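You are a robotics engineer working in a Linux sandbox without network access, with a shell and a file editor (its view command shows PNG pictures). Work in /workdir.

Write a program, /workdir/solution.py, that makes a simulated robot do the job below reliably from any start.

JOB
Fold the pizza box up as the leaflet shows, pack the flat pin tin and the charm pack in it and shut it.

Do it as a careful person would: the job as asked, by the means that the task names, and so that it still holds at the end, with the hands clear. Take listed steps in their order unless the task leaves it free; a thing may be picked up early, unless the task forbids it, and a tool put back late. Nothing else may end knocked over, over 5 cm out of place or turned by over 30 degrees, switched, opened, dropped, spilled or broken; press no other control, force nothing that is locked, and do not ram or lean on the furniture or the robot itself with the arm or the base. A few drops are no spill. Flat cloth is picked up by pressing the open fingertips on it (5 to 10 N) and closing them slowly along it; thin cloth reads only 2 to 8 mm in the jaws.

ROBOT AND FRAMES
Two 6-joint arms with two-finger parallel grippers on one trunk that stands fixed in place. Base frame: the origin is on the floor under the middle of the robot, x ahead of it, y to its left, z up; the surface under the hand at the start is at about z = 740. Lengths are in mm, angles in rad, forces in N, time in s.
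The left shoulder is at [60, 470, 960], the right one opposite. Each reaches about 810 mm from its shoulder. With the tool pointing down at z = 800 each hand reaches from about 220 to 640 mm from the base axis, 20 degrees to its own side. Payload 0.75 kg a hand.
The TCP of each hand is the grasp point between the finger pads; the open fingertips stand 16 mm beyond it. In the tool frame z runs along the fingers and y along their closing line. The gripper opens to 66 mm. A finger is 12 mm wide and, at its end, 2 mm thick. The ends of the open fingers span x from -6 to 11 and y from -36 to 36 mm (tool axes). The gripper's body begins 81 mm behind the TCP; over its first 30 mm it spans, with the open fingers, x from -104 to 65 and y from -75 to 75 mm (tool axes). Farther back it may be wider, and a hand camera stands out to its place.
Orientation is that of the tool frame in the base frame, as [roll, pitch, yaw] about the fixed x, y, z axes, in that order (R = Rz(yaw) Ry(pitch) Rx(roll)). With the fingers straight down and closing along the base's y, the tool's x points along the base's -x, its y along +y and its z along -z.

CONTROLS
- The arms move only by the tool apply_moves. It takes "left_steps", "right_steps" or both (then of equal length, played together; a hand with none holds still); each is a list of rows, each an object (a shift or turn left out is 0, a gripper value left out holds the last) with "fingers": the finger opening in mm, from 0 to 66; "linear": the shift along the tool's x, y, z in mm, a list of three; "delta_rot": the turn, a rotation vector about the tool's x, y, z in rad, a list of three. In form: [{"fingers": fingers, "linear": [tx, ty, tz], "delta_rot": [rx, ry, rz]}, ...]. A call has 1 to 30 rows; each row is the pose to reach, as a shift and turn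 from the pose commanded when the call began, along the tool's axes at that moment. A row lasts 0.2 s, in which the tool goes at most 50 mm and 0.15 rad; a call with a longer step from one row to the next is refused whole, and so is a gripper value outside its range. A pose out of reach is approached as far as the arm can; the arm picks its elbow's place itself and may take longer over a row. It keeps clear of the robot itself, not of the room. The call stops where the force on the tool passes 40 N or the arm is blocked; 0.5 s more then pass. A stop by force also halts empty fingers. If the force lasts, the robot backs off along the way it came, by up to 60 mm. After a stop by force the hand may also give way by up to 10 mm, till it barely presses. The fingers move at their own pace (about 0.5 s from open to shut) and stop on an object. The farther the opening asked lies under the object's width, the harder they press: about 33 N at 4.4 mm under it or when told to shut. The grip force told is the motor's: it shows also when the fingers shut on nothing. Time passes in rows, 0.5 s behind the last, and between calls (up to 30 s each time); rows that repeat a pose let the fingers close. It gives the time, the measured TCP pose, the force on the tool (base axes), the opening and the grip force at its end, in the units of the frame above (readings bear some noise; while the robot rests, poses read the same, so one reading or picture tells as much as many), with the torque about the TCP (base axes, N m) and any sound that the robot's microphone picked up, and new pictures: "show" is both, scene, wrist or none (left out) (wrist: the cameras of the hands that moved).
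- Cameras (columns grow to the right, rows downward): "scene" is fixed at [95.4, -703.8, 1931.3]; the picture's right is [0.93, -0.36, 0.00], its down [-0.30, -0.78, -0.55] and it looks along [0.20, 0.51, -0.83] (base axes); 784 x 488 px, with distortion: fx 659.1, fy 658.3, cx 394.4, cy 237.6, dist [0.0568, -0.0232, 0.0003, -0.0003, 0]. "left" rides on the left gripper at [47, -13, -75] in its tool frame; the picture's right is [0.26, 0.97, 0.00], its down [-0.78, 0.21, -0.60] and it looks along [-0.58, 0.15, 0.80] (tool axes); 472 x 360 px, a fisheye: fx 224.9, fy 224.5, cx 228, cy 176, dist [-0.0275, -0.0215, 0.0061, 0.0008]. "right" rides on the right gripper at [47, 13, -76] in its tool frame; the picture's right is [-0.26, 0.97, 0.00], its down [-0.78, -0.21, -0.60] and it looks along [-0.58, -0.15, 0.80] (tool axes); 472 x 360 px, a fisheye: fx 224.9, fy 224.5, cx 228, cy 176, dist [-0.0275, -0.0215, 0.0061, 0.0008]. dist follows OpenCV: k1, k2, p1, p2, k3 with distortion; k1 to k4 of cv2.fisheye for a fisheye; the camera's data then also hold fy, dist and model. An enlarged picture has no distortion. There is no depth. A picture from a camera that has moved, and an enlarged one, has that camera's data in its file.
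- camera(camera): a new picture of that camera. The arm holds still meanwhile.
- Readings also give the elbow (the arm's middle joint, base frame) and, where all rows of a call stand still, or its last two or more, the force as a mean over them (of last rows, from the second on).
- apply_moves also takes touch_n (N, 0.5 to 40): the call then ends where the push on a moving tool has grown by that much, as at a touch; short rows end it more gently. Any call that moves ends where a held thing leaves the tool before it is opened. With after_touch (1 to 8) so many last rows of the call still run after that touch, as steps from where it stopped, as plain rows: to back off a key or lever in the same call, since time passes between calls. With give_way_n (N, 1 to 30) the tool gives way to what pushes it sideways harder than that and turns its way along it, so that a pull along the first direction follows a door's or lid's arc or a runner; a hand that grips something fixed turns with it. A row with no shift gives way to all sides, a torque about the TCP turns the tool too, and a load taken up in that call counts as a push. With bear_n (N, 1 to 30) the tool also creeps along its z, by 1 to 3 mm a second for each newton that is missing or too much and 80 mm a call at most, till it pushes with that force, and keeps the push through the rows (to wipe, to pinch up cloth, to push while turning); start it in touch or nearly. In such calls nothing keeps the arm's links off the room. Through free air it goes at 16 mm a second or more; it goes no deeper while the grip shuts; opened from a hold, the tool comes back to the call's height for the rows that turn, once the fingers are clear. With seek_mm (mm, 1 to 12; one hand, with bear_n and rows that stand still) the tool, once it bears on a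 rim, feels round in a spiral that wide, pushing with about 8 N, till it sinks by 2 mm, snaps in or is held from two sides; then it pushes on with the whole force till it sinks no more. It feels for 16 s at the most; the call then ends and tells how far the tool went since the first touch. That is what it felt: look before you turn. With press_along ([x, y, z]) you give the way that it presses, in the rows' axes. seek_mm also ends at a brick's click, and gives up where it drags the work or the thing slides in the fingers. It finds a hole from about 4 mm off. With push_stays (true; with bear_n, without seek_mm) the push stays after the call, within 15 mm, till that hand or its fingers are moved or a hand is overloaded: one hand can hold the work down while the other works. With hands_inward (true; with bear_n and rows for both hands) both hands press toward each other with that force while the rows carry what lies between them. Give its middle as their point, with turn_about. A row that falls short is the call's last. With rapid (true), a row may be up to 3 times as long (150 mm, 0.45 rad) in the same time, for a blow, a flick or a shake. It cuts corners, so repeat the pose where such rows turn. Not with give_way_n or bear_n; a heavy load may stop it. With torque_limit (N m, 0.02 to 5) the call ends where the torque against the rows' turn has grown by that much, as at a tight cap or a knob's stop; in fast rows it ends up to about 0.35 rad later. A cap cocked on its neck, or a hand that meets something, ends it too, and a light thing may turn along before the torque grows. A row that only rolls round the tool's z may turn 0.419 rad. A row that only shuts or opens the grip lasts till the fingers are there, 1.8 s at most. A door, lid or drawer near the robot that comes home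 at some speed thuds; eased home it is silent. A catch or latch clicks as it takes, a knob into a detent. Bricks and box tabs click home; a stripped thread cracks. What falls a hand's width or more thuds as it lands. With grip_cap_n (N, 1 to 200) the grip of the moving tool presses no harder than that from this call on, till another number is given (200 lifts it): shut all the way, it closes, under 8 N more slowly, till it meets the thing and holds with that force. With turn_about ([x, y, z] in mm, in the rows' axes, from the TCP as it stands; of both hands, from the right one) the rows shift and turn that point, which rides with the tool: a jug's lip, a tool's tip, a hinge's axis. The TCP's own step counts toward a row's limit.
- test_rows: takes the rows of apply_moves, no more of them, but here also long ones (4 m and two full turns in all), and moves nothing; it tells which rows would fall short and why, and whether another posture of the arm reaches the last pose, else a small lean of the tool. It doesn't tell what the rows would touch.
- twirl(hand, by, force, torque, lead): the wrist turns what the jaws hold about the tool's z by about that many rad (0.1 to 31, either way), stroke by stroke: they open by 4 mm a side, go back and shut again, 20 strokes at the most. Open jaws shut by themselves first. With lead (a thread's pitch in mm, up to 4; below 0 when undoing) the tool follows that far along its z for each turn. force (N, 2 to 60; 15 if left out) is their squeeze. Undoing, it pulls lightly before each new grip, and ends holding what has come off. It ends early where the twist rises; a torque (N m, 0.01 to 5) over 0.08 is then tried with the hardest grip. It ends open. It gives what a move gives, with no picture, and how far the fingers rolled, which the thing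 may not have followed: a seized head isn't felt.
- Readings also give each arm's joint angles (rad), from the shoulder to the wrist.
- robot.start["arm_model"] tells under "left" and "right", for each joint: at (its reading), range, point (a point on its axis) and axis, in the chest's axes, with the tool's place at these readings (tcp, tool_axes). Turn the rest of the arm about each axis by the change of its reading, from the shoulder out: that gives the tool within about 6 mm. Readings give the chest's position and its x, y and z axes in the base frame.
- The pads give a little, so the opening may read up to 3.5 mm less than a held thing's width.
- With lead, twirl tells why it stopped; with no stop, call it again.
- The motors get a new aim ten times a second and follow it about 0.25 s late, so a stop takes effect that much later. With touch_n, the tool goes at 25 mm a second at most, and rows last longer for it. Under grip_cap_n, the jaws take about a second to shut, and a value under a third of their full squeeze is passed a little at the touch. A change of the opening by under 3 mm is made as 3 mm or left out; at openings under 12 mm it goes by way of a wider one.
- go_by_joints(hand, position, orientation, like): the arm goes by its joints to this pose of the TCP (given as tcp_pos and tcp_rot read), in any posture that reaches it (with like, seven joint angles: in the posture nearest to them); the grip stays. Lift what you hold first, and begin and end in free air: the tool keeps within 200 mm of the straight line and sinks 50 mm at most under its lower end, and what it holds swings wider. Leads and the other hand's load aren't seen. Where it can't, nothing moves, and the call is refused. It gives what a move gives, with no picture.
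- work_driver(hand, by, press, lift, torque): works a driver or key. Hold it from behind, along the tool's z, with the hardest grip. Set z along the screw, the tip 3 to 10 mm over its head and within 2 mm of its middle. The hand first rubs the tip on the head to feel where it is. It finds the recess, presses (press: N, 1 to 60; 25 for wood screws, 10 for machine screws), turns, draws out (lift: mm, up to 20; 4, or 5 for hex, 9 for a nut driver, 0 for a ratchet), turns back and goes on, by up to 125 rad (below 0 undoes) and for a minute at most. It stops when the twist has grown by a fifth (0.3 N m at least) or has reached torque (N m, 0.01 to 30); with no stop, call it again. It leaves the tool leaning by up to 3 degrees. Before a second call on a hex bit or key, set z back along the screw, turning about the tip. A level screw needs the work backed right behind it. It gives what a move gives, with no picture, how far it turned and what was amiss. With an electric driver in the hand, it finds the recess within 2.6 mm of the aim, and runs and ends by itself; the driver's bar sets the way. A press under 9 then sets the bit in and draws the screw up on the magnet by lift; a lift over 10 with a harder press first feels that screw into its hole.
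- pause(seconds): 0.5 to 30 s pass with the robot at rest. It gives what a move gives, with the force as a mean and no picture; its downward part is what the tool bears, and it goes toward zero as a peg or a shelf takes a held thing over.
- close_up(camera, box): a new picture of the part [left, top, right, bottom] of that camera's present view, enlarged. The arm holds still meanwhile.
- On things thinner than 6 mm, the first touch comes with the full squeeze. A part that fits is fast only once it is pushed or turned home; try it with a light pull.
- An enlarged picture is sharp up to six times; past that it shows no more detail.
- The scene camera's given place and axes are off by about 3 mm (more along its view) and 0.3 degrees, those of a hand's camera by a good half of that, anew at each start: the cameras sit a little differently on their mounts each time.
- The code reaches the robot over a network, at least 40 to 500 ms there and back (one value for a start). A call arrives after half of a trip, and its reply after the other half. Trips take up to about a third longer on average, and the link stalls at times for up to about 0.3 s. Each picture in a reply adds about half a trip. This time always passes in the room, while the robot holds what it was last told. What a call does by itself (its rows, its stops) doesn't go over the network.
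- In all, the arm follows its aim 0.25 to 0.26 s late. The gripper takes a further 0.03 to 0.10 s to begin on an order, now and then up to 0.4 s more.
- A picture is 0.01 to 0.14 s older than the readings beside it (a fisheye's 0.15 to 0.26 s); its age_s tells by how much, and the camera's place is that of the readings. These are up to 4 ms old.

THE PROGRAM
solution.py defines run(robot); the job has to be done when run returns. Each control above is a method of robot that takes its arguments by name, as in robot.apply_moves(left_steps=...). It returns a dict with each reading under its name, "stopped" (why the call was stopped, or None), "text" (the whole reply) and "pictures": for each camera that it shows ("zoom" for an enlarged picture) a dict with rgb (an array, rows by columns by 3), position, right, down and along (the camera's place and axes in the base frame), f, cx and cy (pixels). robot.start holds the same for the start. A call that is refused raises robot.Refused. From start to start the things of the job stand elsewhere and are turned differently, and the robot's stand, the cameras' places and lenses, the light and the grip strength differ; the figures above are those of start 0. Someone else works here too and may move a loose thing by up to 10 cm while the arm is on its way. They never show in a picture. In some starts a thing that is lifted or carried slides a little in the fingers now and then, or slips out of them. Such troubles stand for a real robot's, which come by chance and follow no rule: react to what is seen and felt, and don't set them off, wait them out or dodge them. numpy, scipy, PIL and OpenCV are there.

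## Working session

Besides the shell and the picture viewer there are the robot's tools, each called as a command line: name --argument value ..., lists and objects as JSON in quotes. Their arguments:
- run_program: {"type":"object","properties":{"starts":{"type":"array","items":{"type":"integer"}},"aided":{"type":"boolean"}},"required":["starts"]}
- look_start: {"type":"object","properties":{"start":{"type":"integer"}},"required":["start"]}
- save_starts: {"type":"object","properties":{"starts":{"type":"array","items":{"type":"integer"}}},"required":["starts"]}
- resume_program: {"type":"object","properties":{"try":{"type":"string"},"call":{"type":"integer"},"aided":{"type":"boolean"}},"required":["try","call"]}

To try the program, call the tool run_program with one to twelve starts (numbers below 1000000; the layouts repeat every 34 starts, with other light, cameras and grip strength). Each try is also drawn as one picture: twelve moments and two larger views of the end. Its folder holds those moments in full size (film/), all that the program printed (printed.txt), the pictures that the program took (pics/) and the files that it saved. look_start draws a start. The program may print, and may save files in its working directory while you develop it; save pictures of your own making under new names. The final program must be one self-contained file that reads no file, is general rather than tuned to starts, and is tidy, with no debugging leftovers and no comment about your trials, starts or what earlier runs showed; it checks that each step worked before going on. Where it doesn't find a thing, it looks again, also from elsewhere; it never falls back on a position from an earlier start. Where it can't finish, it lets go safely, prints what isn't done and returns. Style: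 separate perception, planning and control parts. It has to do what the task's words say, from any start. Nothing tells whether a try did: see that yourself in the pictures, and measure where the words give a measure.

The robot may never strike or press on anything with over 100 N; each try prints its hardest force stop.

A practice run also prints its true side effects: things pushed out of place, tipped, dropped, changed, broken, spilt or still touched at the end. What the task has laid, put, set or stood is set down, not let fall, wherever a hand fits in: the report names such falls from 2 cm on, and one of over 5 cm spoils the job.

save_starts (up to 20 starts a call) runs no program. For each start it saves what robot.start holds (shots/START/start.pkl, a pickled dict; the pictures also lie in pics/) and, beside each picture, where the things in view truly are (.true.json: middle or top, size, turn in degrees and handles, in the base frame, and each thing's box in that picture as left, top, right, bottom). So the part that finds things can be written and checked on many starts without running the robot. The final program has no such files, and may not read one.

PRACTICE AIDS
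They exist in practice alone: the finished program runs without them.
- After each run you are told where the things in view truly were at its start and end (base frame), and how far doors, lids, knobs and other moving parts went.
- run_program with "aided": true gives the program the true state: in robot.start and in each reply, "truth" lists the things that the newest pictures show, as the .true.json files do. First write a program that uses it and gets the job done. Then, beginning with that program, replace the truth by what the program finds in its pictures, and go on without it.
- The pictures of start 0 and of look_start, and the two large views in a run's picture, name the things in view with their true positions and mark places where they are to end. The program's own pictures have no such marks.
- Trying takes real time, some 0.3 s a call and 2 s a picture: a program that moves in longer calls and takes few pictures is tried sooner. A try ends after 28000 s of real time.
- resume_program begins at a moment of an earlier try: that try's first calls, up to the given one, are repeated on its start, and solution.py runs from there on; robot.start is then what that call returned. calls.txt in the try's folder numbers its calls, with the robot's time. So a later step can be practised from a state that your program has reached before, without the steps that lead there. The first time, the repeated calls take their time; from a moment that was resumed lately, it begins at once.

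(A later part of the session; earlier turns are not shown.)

View /workdir/m0.png

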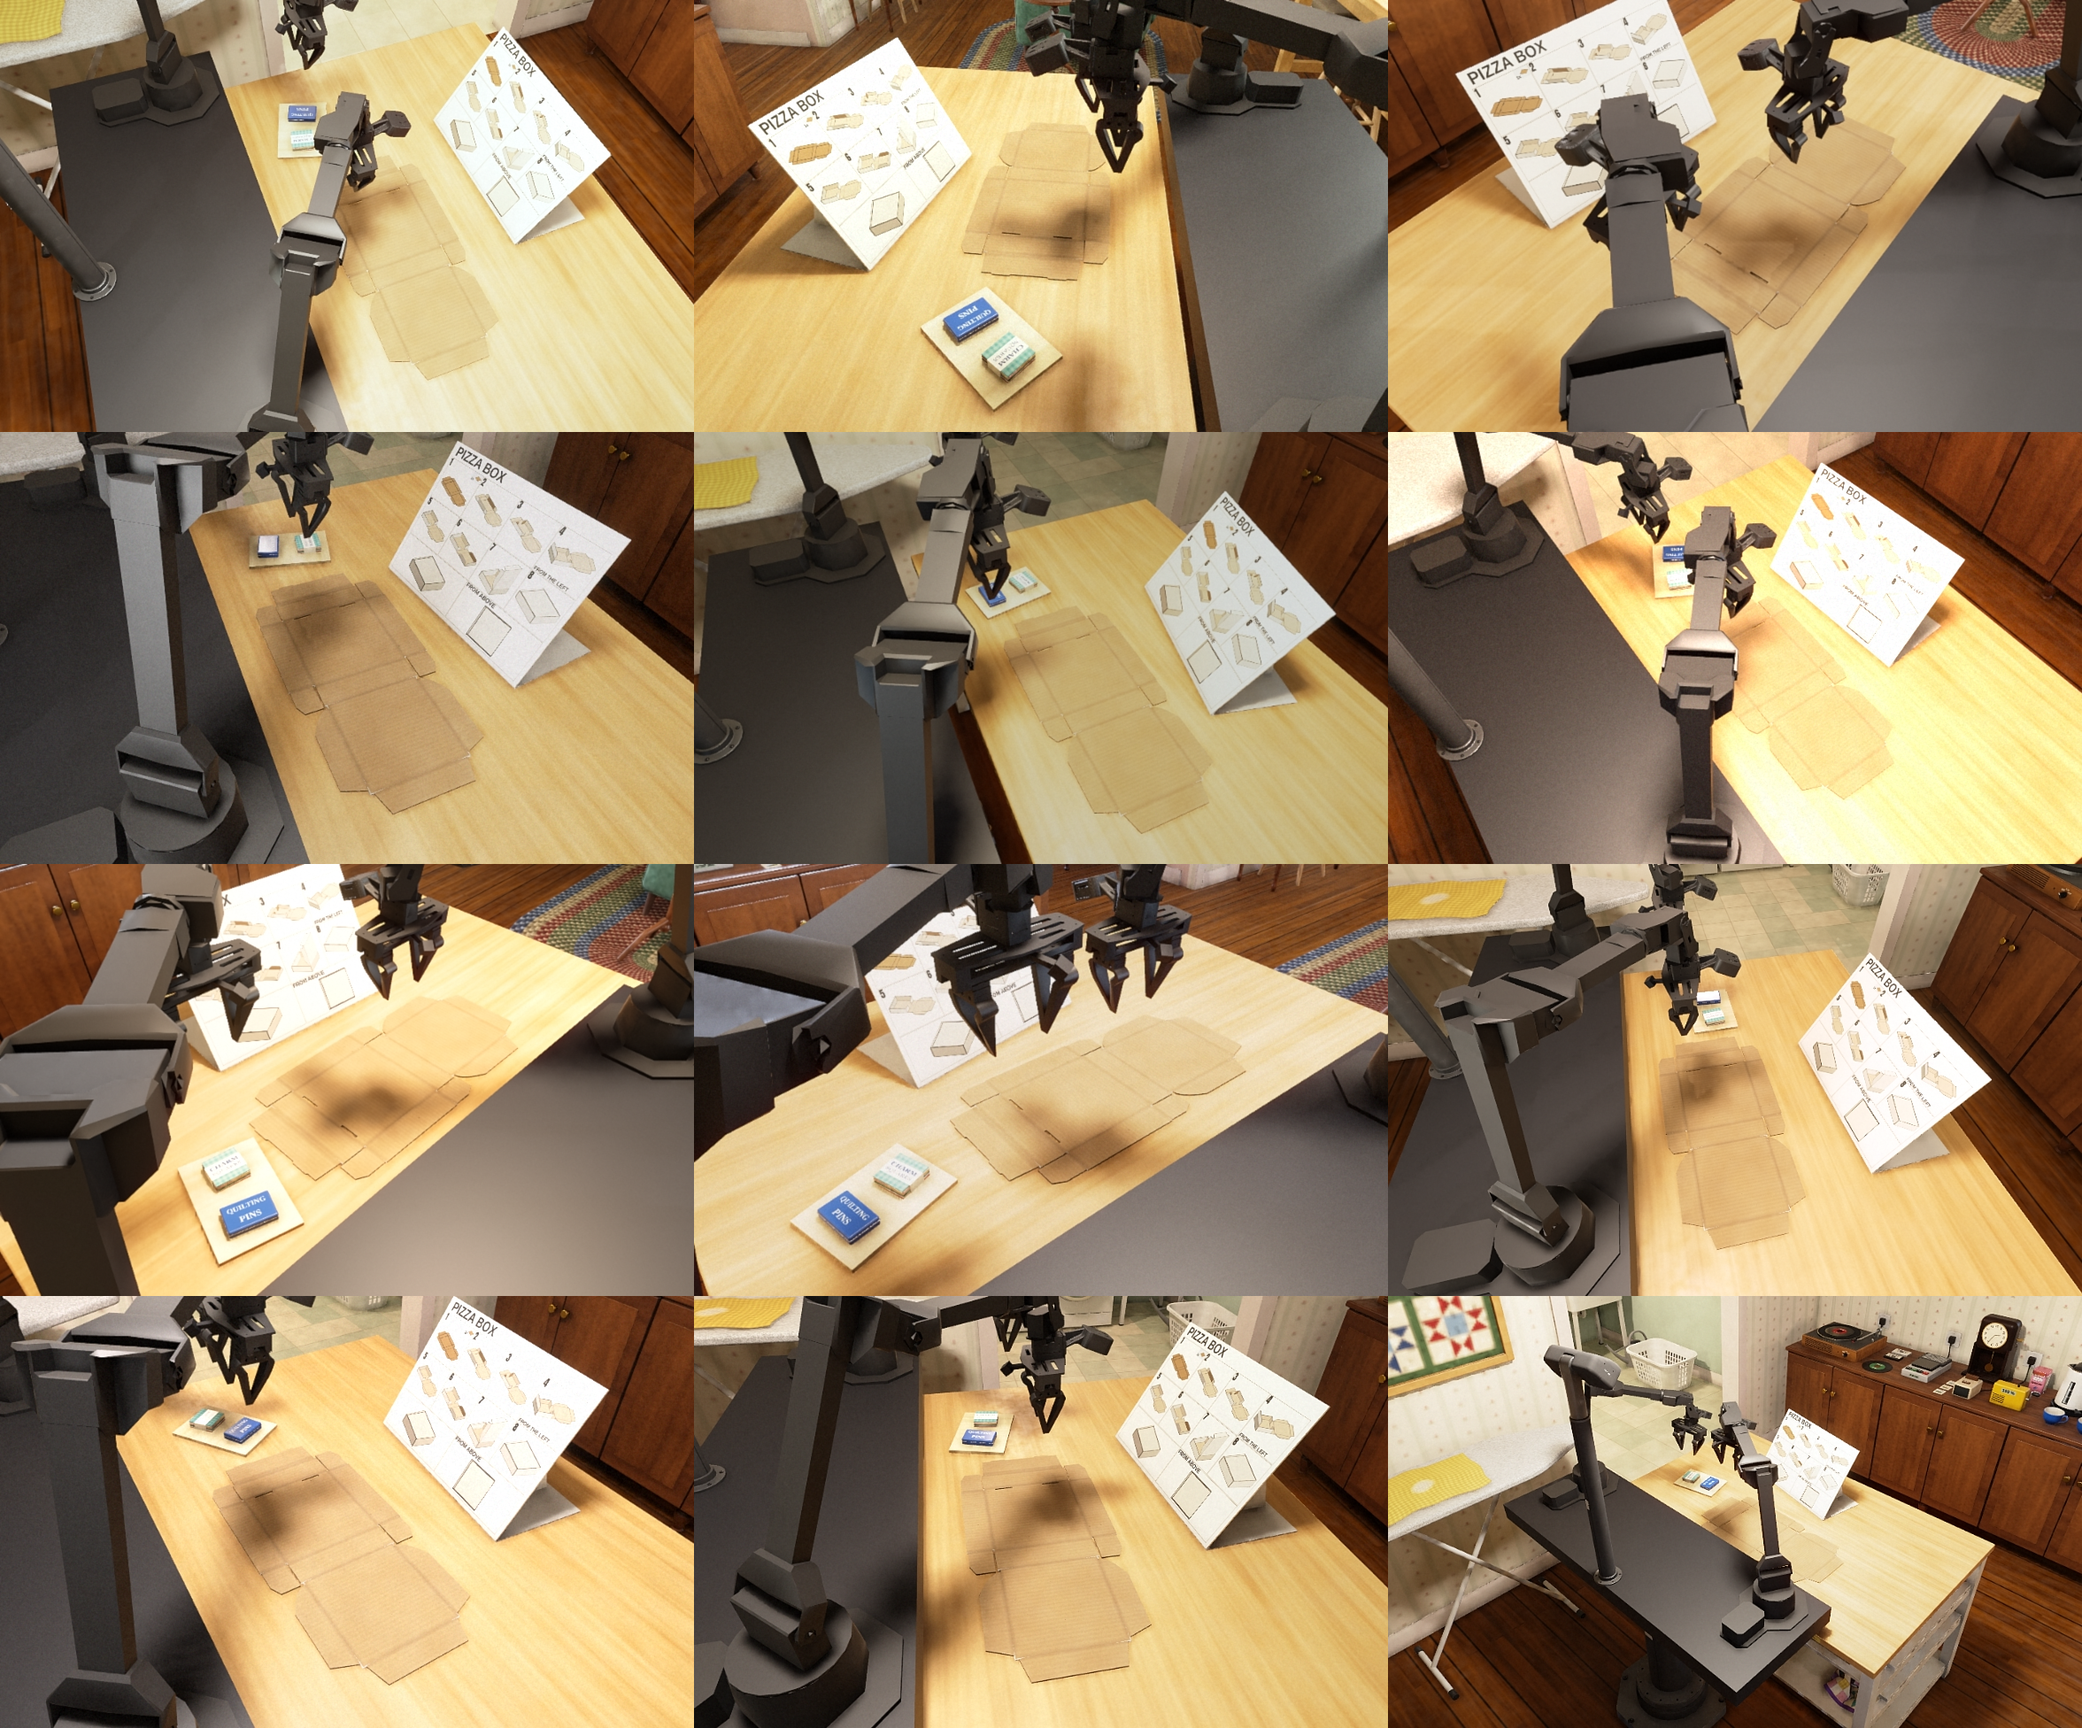

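```bash
cd /workdir; ls -R runs/003_start0 | head -50; cat runs/003_start0/calls.txt; cat > solution.py <<'E'
import numpy as np
from PIL import Image
def run(robot):
    bs=[[440,5,725,295]]
    for y in (20,75,130,185):
        for x in (450,530,610):
            bs.append([x,y,x+130,y+81])
    for b in bs:
        r=robot.close_up(camera='scene',box=b)
E
```

```text
runs/003_start0:
calls.txt
film
film.png
pics
printed.txt
solution.py

runs/003_start0/film:
00_0s.png
01_0s.png
02_0s.png
03_0s.png
04_0s.png
05_0s.png
06_4s.png
07_4s.png
08_4s.png
09_4s.png
10_4s.png
11_4s.png

runs/003_start0/pics:
000_left.json
000_left.png
000_right.json
000_right.png
000_scene.json
000_scene.png
001_zoom.json
001_zoom.png
002_zoom.json
002_zoom.png
003_zoom.json
003_zoom.png
004_zoom.json
004_zoom.png
005_zoom.json
005_zoom.png
006_zoom.json
006_zoom.png
007_zoom.json
007_zoom.png
008_zoom.json
008_zoom.png
1 0.2 s close_up
2 0.8 s close_up
3 1.2 s close_up
4 1.7 s close_up
5 2.1 s close_up
6 2.6 s close_up
7 3.1 s close_up
8 3.6 s close_up
```

run_program --starts '[3]'

```text
start 3: the program ran to its end; ended at 4 s after 13 calls; force stops 0; side effects: none; picture: runs/004_start3/film.png
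truly, at the start (base frame, mm): pizza box middle [390.0, -140.0, 741.0], turned -180.0 degrees; flat pin tin middle [345.0, 209.0, 756.0], turned -109.0 degrees; pizza box inside top [390.0, -142.0, 743.0], turned -180.0 degrees; charm pack middle [436.0, 185.0, 756.0], turned -100.0 degrees; pizza box right side middle [274.0, -140.0, 741.0], turned to 0.0 degrees (shut 90.0, open 0.0); pizza box front wall middle [390.0, -19.0, 741.0], turned to -0.0 degrees (shut 90.0, open 0.0); pizza box right front ear middle [274.0, -18.0, 741.0], turned to -0.0 degrees (shut 90.0, open 0.0); pizza box wall top middle [390.0, 9.0, 741.0], turned to -0.0 degrees (shut 90.0, open 0.0); pizza box back wall middle [390.0, -262.0, 741.0], turned to -0.0 degrees (shut 90.0, open 0.0); pizza box right back ear middle [274.0, -261.0, 741.0], turned to 0.0 degrees (shut 90.0, open 0.0); pizza box inner wall middle [390.0, 36.0, 741.0], turned to 0.0 degrees (shut 90.0, open 0.0); pizza box left side middle [506.0, -140.0, 741.0], turned to 0.0 degrees (shut 90.0, open 0.0); pizza box left front ear middle [506.0, -18.0, 741.0], turned to -0.0 degrees (shut 90.0, open 0.0); pizza box left back ear middle [506.0, -261.0, 741.0], turned to 0.0 degrees (shut 90.0, open 0.0); notions board middle [390.0, 197.0, 744.0], turned -105.0 degrees; pizza box lid middle [390.0, -378.0, 741.0], turned to 0.0 degrees (shut 90.0, open 0.0)
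truly, at the end (base frame, mm): pizza box middle [390.0, -140.0, 741.0], turned -180.0 degrees; flat pin tin middle [345.0, 209.0, 756.0], turned -109.0 degrees; pizza box inside top [390.0, -142.0, 743.0], turned -180.0 degrees; charm pack middle [436.0, 185.0, 756.0], turned -100.0 degrees; pizza box right side middle [274.0, -140.0, 741.0], turned to 0.0 degrees (shut 90.0, open 0.0); pizza box front wall middle [390.0, -19.0, 741.0], turned to -0.0 degrees (shut 90.0, open 0.0); pizza box right front ear middle [274.0, -18.0, 741.0], turned to -0.0 degrees (shut 90.0, open 0.0); pizza box wall top middle [390.0, 9.0, 741.0], turned to -0.0 degrees (shut 90.0, open 0.0); pizza box back wall middle [390.0, -262.0, 741.0], turned to -0.0 degrees (shut 90.0, open 0.0); pizza box right back ear middle [274.0, -261.0, 741.0], turned to 0.0 degrees (shut 90.0, open 0.0); pizza box inner wall middle [390.0, 36.0, 741.0], turned to 0.0 degrees (shut 90.0, open 0.0); pizza box left side middle [506.0, -140.0, 741.0], turned to 0.0 degrees (shut 90.0, open 0.0); pizza box left front ear middle [506.0, -18.0, 741.0], turned to -0.0 degrees (shut 90.0, open 0.0); pizza box left back ear middle [506.0, -261.0, 741.0], turned to 0.0 degrees (shut 90.0, open 0.0); notions board middle [390.0, 197.0, 744.0], turned -105.0 degrees; pizza box lid middle [390.0, -378.0, 741.0], turned to 0.0 degrees (shut 90.0, open 0.0)
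truly, parts that move: pizza box right side turns from 90 (shut) to 0 (open) degrees: 0 at the start, 0 to 0 on the way, 0 at the end; pizza box front wall turns from 90 (shut) to 0 (open) degrees: -0 at the start, -0 to -0 on the way, -0 at the end; pizza box right front ear turns from 90 (shut) to 0 (open) degrees: -0 at the start, -0 to -0 on the way, -0 at the end; pizza box wall top turns from 90 (shut) to 0 (open) degrees: -0 at the start, -0 to -0 on the way, -0 at the end; pizza box back wall turns from 90 (shut) to 0 (open) degrees: -0 at the start, -0 to -0 on the way, -0 at the end; pizza box right back ear turns from 90 (shut) to 0 (open) degrees: 0 at the start, 0 to 0 on the way, 0 at the end; pizza box inner wall turns from 90 (shut) to 0 (open) degrees: 0 at the start, 0 to 0 on the way, 0 at the end; pizza box left side turns from 90 (shut) to 0 (open) degrees: 0 at the start, 0 to 0 on the way, 0 at the end
```

```bash
cd /workdir; cat > cam.py <<'E'
import json, numpy as np, cv2
from PIL import Image
def load(path):
    c=json.load(open(path.replace('.png','.json')))
    c={k:(np.array(v) if isinstance(v,list) else v) for k,v in c.items()}
    c['rgb']=np.array(Image.open(path).convert('RGB'))
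    return c
def project(c,P):
    P=np.asarray(P,float); d=P-c['position']
    x=d@c['right']; y=d@c['down']; z=d@c['along']
    fy=c.get('fy',c['f']); m=c.get('model')
    if m=='fisheye':
        r=np.hypot(x,y); th=np.arctan2(r,z); k=c['dist']; t2=th*th
        s=th*(1+t2*(k[0]+t2*(k[1]+t2*(k[2]+t2*k[3]))))/np.maximum(r,1e-9)
        u,v=x*s,y*s
    else:
        u,v=x/z,y/z
        if m=='radial':
            k=c['dist']; r2=u*u+v*v; s=1+r2*(k[0]+r2*(k[1]+r2*k[4]))
            u,v=u*s+2*k[2]*u*v+k[3]*(r2+2*u*u), v*s+k[2]*(r2+2*v*v)+2*k[3]*u*v
    return np.stack([c['cx']+c['f']*u,c['cy']+fy*v],-1)
def plane(c,o,ex,ey,w,h,s):
    jj,ii=np.meshgrid(np.arange(int(w*s))/s,np.arange(int(h*s))/s)
    P=np.array(o,float)+jj[...,None]*np.array(ex,float)+ii[...,None]*np.array(ey,float)
    uv=project(c,P).astype(np.float32)
    im=cv2.remap(c['rgb'],uv[...,0],uv[...,1],cv2.INTER_CUBIC)
    H,W=c['rgb'].shape[:2]
    ok=(uv[...,0]>1)&(uv[...,0]<W-2)&(uv[...,1]>1)&(uv[...,1]<H-2)
    return im,ok
E
python3 - <<'E'
from cam import *
import glob
cs=[load(p) for p in sorted(glob.glob('runs/004_start3/pics/*zoom.png'))]
print([round(c['f']) for c in cs])
# mosaic in a common pinhole, then rectify
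c0=cs[0]
F=4000
def toc(c,uv): return (uv-np.array([c0['cx'],c0['cy']]))/c0['f']*c['f']+np.array([c['cx'],c['cy']])
Image.fromarray(c0['rgb']).save('m0.png')
import pickle
E
```

```text
[957, 3426, 3419, 3419, 3412, 3409, 3419, 3405, 3409, 3426, 3405, 3412, 3426]
```

View /workdir/m0.png

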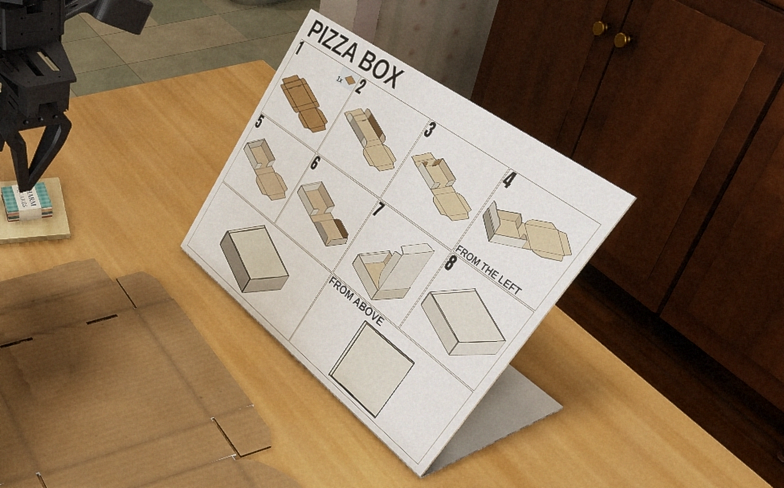

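```bash
cd /workdir; python3 - <<'E'
from cam import *
import glob
cs=[load(p) for p in sorted(glob.glob('runs/004_start3/pics/*zoom.png'))]
c0=cs[0]
W,H=2000,1420
src=np.float32([[311,9],[636,198],[421,477],[181,246]])
Hm=cv2.getPerspectiveTransform(np.float32([[0,0],[W,0],[W,H],[0,H]]),src)
jj,ii=np.meshgrid(np.arange(W),np.arange(H))
uv=cv2.perspectiveTransform(np.stack([jj,ii],-1).astype(np.float32),Hm)
out=cv2.remap(c0['rgb'],uv[...,0],uv[...,1],cv2.INTER_CUBIC)
acc=np.zeros((H,W,3));n=np.zeros((H,W))
for c in cs[1:]:
    q=((uv-np.array([c0['cx'],c0['cy']]))/c0['f']*c['f']+np.array([c['cx'],c['cy']])).astype(np.float32)
    ok=(q[...,0]>1)&(q[...,0]<782)&(q[...,1]>1)&(q[...,1]<486)
    im=cv2.remap(c['rgb'],q[...,0],q[...,1],cv2.INTER_CUBIC)
    acc[ok]+=im[ok];n+=ok
out[n>0]=(acc[n>0]/n[n>0][:,None]).astype(np.uint8)
Image.fromarray(out).save('m0.png')
E
```

```text
(no output)
```

View /workdir/m0.png

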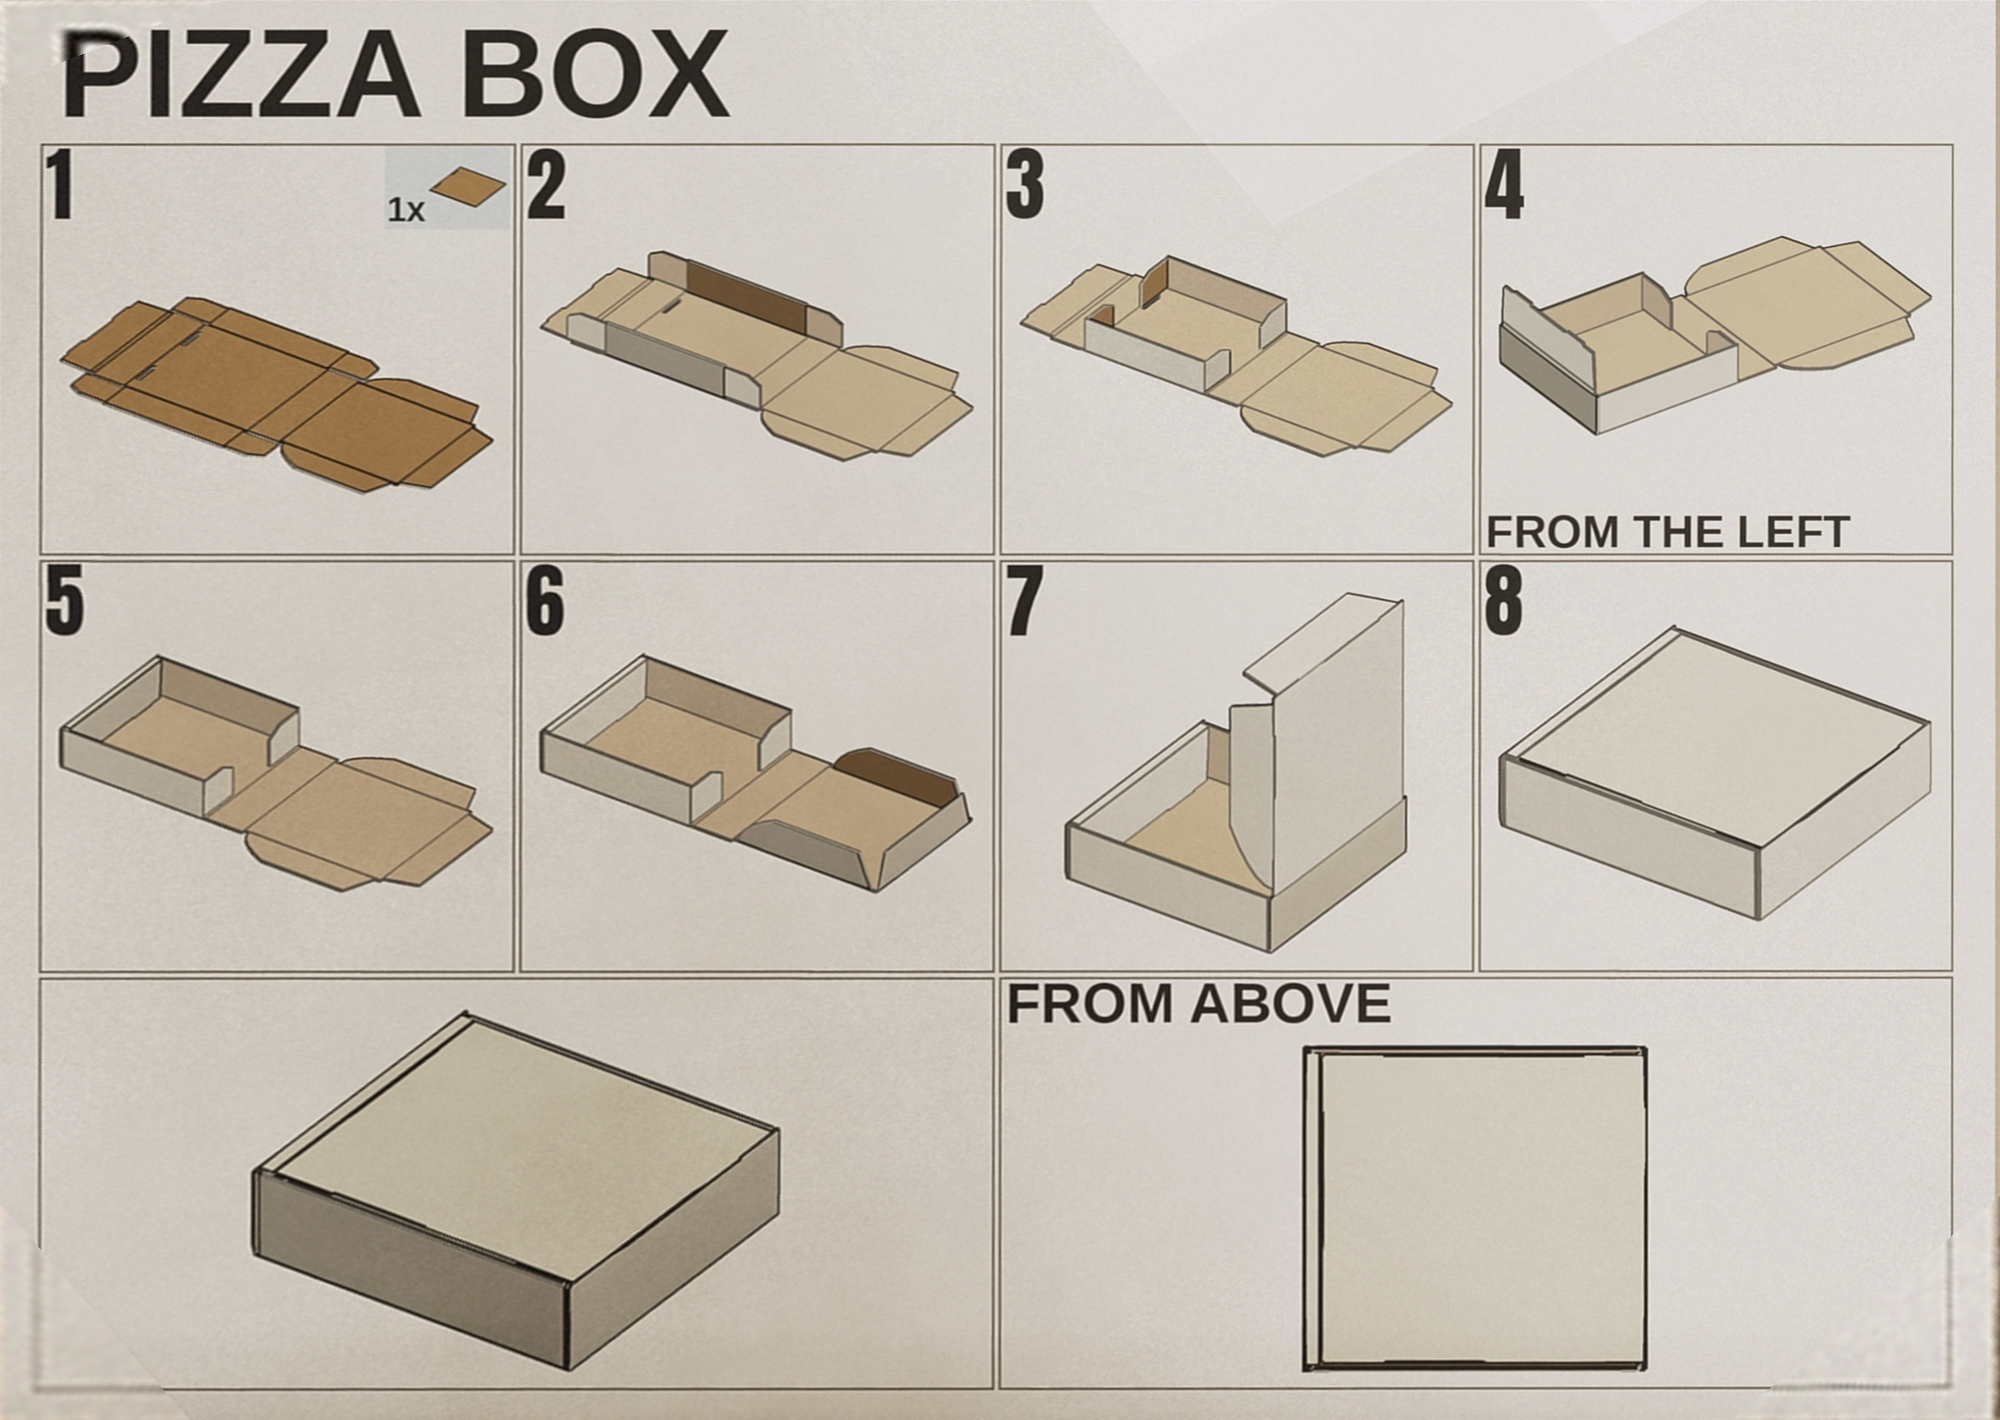

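```bash
cd /workdir; python3 - <<'E'
import json,glob,numpy as np
seen={}
for s in range(34):
    allt={}
    for c in ('scene','left','right'):
        d=json.load(open(f'shots/{s}/pics/000_{c}.true.json'))
        for t in d['things']: allt[t['name']]=t
    o=np.array(allt['pizza box']['centre'])
    for n,t in allt.items():
        if n not in seen:
            seen[n]=1
            t={k:((np.array(v)-o).tolist() if k in('centre','pivot','handles','top') else v) for k,v in t.items() if k!='box'}
            print(s,t)
E
cat > solution.py <<'E'
import numpy as np
from PIL import Image
def run(robot):
    bs=[[220,270,480,440]]
    for y in (165,225,285,345,400):
        for x in (200,310,400):
            bs.append([x,y,x+130,y+81])
    for b in bs:
        r=robot.close_up(camera='scene',box=b)
E
```

```text
0 {'name': 'pizza box', 'centre': [0.0, 0.0, 0.0], 'size': [183.0, 193.0, 3.0], 'yaw': 180.0, 'tilt': 0, 'foot_top_z': [740.0, 743.0]}
0 {'name': 'flat pin tin', 'centre': [-82.0, 405.0, 15.0], 'size': [75.0, 48.0, 16.0], 'yaw': 158.0, 'tilt': 0, 'foot_top_z': [748.0, 764.0]}
0 {'name': 'pizza box inside', 'top': [0.0, -2.0, 2.0], 'size': [156.0, 156.0], 'yaw': 180.0}
0 {'name': 'charm pack', 'centre': [-111.0, 315.0, 15.0], 'size': [57.0, 57.0, 16.0], 'yaw': 167.0, 'tilt': 0, 'foot_top_z': [748.0, 764.0]}
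0 {'name': 'pizza box right side', 'centre': [-116.0, 0.0, 0.0], 'moves': 'turns', 'axis': [0.0, 1.0, 0.0], 'pivot': [-92.0, 0.0, 0.0], 'now': 0.0, 'shut_open': [90.0, 0.0]}
0 {'name': 'pizza box right front ear', 'centre': [-116.0, 122.0, 0.0], 'handles': [[-112.0, 145.0, 0.0]], 'moves': 'turns', 'axis': [1.0, 0.0, 0.0], 'pivot': [-117.0, 93.0, 0.0], 'now': -0.0, 'shut_open': [90.0, 0.0]}
0 {'name': 'pizza box right back ear', 'centre': [-116.0, -121.0, 0.0], 'handles': [[-112.0, -142.0, 0.0]], 'moves': 'turns', 'axis': [-1.0, 0.0, 0.0], 'pivot': [-117.0, -94.0, 0.0], 'now': 0.0, 'shut_open': [90.0, 0.0]}
0 {'name': 'pizza box front wall', 'centre': [0.0, 121.0, 0.0], 'moves': 'turns', 'axis': [1.0, 0.0, 0.0], 'pivot': [0.0, 96.0, 0.0], 'now': -0.0, 'shut_open': [90.0, 0.0]}
0 {'name': 'pizza box back wall', 'centre': [0.0, -122.0, 0.0], 'moves': 'turns', 'axis': [-1.0, 0.0, 0.0], 'pivot': [0.0, -97.0, 0.0], 'now': -0.0, 'shut_open': [90.0, 0.0]}
0 {'name': 'pizza box wall top', 'centre': [0.0, 149.0, 0.0], 'moves': 'turns', 'axis': [1.0, 0.0, 0.0], 'pivot': [0.0, 145.0, 0.0], 'now': -0.0, 'shut_open': [90.0, 0.0]}
0 {'name': 'pizza box inner wall', 'centre': [0.0, 176.0, 0.0], 'handles': [[0.0, 192.0, 0.0]], 'moves': 'turns', 'axis': [1.0, 0.0, 0.0], 'pivot': [0.0, 152.0, 0.0], 'now': 0.0, 'shut_open': [90.0, 0.0]}
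0 {'name': 'pizza box left side', 'centre': [116.0, 0.0, 0.0], 'moves': 'turns', 'axis': [0.0, -1.0, 0.0], 'pivot': [91.0, 0.0, 0.0], 'now': 0.0, 'shut_open': [90.0, 0.0]}
0 {'name': 'pizza box left front ear', 'centre': [116.0, 122.0, 0.0], 'handles': [[106.0, 145.0, 0.0]], 'moves': 'turns', 'axis': [1.0, 0.0, 0.0], 'pivot': [117.0, 93.0, 0.0], 'now': -0.0, 'shut_open': [90.0, 0.0]}
0 {'name': 'notions board', 'centre': [-97.0, 360.0, 3.0], 'size': [130.0, 190.0, 8.0], 'yaw': 162.0, 'tilt': 0, 'foot_top_z': [740.0, 748.0]}
0 {'name': 'pizza box left back ear', 'centre': [116.0, -121.0, 0.0], 'handles': [[106.0, -142.0, 0.0]], 'moves': 'turns', 'axis': [-1.0, 0.0, 0.0], 'pivot': [117.0, -94.0, 0.0], 'now': 0.0, 'shut_open': [90.0, 0.0]}
0 {'name': 'pizza box right lid wing', 'centre': [-106.0, -241.0, 0.0], 'handles': [[-120.0, -252.0, 0.0]], 'moves': 'turns', 'axis': [0.0, 1.0, 0.0], 'pivot': [-87.0, -238.0, 0.0], 'now': 0.0, 'shut_open': [90.0, 0.0]}
2 {'name': 'pizza box lid', 'centre': [0.0, -238.0, 0.0], 'moves': 'turns', 'axis': [-1.0, 0.0, 0.0], 'pivot': [0.0, -146.0, 0.0], 'now': 0.0, 'shut_open': [90.0, 0.0]}
```

run_program --starts '[9]'

```text
start 9: the program ran to its end; ended at 7 s after 16 calls; force stops 0; side effects: none; picture: runs/005_start9/film.png
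truly, at the start (base frame, mm): pizza box middle [440.0, -90.0, 741.0], turned -180.0 degrees; flat pin tin middle [435.0, 209.0, 756.0], turned 30.0 degrees; pizza box inside top [440.0, -92.0, 743.0], turned -180.0 degrees; charm pack middle [383.0, 287.0, 756.0], turned 39.0 degrees; notions board middle [409.0, 248.0, 744.0], turned 34.0 degrees; pizza box inner wall middle [440.0, 86.0, 741.0], turned to 0.0 degrees (shut 90.0, open 0.0); pizza box wall top middle [440.0, 59.0, 741.0], turned to -0.0 degrees (shut 90.0, open 0.0); pizza box front wall middle [440.0, 31.0, 741.0], turned to -0.0 degrees (shut 90.0, open 0.0); pizza box right front ear middle [324.0, 32.0, 741.0], turned to -0.0 degrees (shut 90.0, open 0.0); pizza box right side middle [324.0, -90.0, 741.0], turned to 0.0 degrees (shut 90.0, open 0.0); pizza box right back ear middle [324.0, -211.0, 741.0], turned to 0.0 degrees (shut 90.0, open 0.0); pizza box left front ear middle [556.0, 32.0, 741.0], turned to -0.0 degrees (shut 90.0, open 0.0); pizza box back wall middle [440.0, -212.0, 741.0], turned to -0.0 degrees (shut 90.0, open 0.0); pizza box left side middle [556.0, -90.0, 741.0], turned to 0.0 degrees (shut 90.0, open 0.0); pizza box right lid wing middle [334.0, -331.0, 741.0], turned to 0.0 degrees (shut 90.0, open 0.0); pizza box left back ear middle [556.0, -211.0, 741.0], turned to 0.0 degrees (shut 90.0, open 0.0)
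truly, at the end (base frame, mm): pizza box middle [440.0, -90.0, 741.0], turned -180.0 degrees; flat pin tin middle [435.0, 209.0, 756.0], turned 30.0 degrees; pizza box inside top [440.0, -92.0, 743.0], turned -180.0 degrees; charm pack middle [383.0, 287.0, 756.0], turned 39.0 degrees; notions board middle [409.0, 248.0, 744.0], turned 34.0 degrees; pizza box inner wall middle [440.0, 86.0, 741.0], turned to 0.0 degrees (shut 90.0, open 0.0); pizza box wall top middle [440.0, 59.0, 741.0], turned to -0.0 degrees (shut 90.0, open 0.0); pizza box right front ear middle [324.0, 32.0, 741.0], turned to -0.0 degrees (shut 90.0, open 0.0); pizza box front wall middle [440.0, 31.0, 741.0], turned to -0.0 degrees (shut 90.0, open 0.0); pizza box right side middle [324.0, -90.0, 741.0], turned to 0.0 degrees (shut 90.0, open 0.0); pizza box right back ear middle [324.0, -211.0, 741.0], turned to 0.0 degrees (shut 90.0, open 0.0); pizza box left front ear middle [556.0, 32.0, 741.0], turned to -0.0 degrees (shut 90.0, open 0.0); pizza box back wall middle [440.0, -212.0, 741.0], turned to -0.0 degrees (shut 90.0, open 0.0); pizza box left side middle [556.0, -90.0, 741.0], turned to 0.0 degrees (shut 90.0, open 0.0); pizza box right lid wing middle [334.0, -331.0, 741.0], turned to 0.0 degrees (shut 90.0, open 0.0); pizza box left back ear middle [556.0, -211.0, 741.0], turned to 0.0 degrees (shut 90.0, open 0.0)
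truly, parts that move: pizza box inner wall turns from 90 (shut) to 0 (open) degrees: 0 at the start, 0 to 0 on the way, 0 at the end; pizza box wall top turns from 90 (shut) to 0 (open) degrees: -0 at the start, -0 to -0 on the way, -0 at the end; pizza box front wall turns from 90 (shut) to 0 (open) degrees: -0 at the start, -0 to -0 on the way, -0 at the end; pizza box right front ear turns from 90 (shut) to 0 (open) degrees: -0 at the start, -0 to -0 on the way, -0 at the end; pizza box right side turns from 90 (shut) to 0 (open) degrees: 0 at the start, 0 to 0 on the way, 0 at the end; pizza box right back ear turns from 90 (shut) to 0 (open) degrees: 0 at the start, 0 to 0 on the way, 0 at the end; pizza box left front ear turns from 90 (shut) to 0 (open) degrees: -0 at the start, -0 to -0 on the way, -0 at the end; pizza box back wall turns from 90 (shut) to 0 (open) degrees: -0 at the start, -0 to -0 on the way, -0 at the end
```

```bash
cd /workdir; python3 - <<'E'
from cam import *
import glob
cs=[load(p) for p in sorted(glob.glob('runs/005_start9/pics/*zoom.png'))]
S=3
# image: columns = -y (so front at left), rows = -x
o=[440+160,-90+220,742]
acc=0;n=0
for c in cs[1:]:
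    im,ok=plane(c,o,[0,-1,0],[-1,0,0],620,320,S)
    im=im.astype(float); im*=150/np.median(im[ok]) if ok.any() else 1
    acc=acc+im*ok[...,None];n=n+ok
out=np.clip(acc/np.maximum(n,1)[...,None],0,255).astype(np.uint8)
for y in range(-400,221,20):
    u=int((220-y)*S); cv2.line(out,(u,0),(u,12),(0,0,255),1); cv2.putText(out,str(y),(u-14,26),0,.4,(0,0,255))
for x in range(-160,161,20):
    v=int((160-x)*S); cv2.line(out,(0,v),(12,v),(0,0,255),1); cv2.putText(out,str(x),(14,v+4),0,.4,(0,0,255))
Image.fromarray(out).save('m0.png')
E
```

```text
(no output)
```

View /workdir/m0.png

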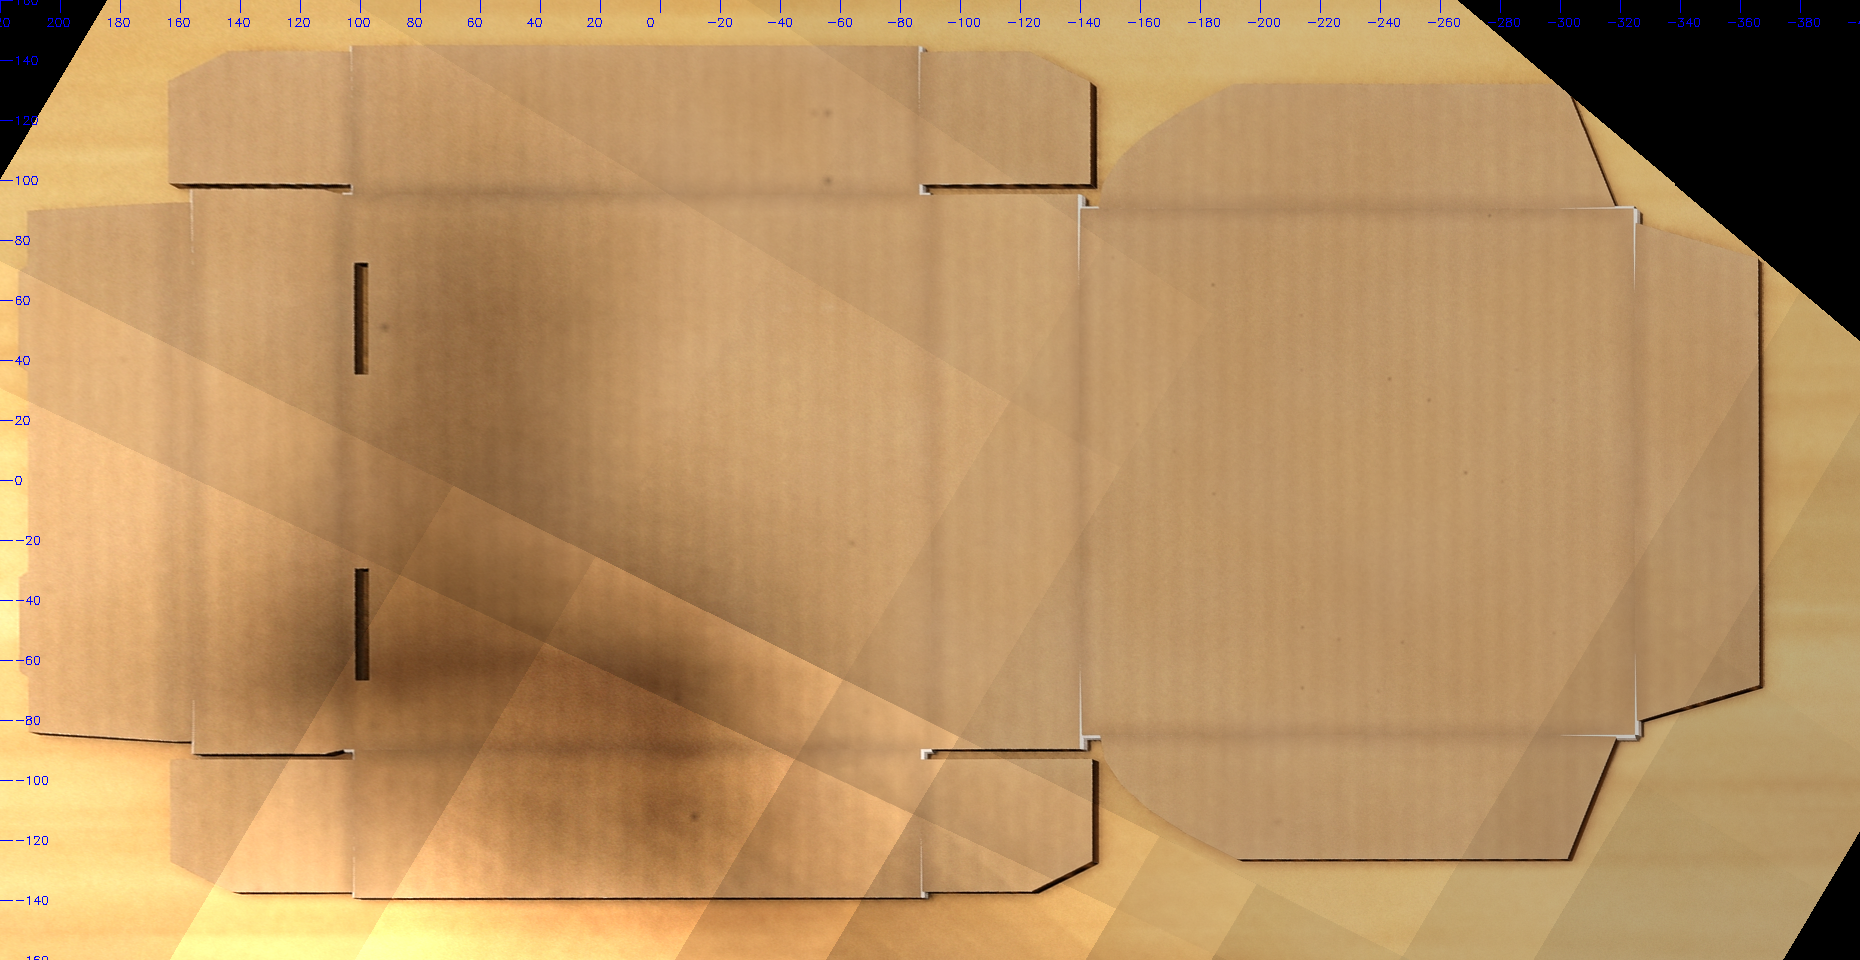

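```bash
cd /workdir; cat > model0.py <<'E'
import numpy as np
half=[(0,200),(32,200),(35,203),(66,203),(69,200),(86,200),(89,146),(92.5,146),(92.5,96),(94.5,96),(94.5,153),(129,153),(139,132),(139,94),(141,94),(141,-94),(139,-94),(139,-131),(129,-151),(94.5,-151),(94.5,-96),(92.5,-96),(92.5,-146),(87,-146),(87,-153),(100,-160),(112,-172),(128,-199),(128,-309),(87,-324),(87,-331),(82,-331),(70.5,-372),(0,-372)]
OUT=np.array(half+[(-x,y) for x,y in half[::-1]],float)
E
python3 - <<'E'
from cam import *
from model0 import *
W=Image.new('RGB',(708*3,540*2))
for i,s in enumerate([0,1,3,5,7,9]):
    c=load(f'shots/{s}/pics/000_right.png')
    t=[t for t in json.load(open(f'shots/{s}/pics/000_scene.true.json'))['things'] if t['name']=='pizza box'][0]
    im=cv2.resize(c['rgb'],None,fx=1.5,fy=1.5,interpolation=cv2.INTER_CUBIC)
    P=np.concatenate([np.linspace(a,b,10) for a,b in zip(OUT[:-1],OUT[1:])])
    P=np.c_[P+t['centre'][:2],np.full(len(P),743)]
    uv=(project(c,P)+.5)*1.5-.5
    cv2.polylines(im,[(uv*16).astype(np.int32)],True,(0,0,255),1,cv2.LINE_AA,4)
    W.paste(Image.fromarray(im),(708*(i%3),540*(i//3)))
W.save('m0.png')
E
```

```text
(no output)
```

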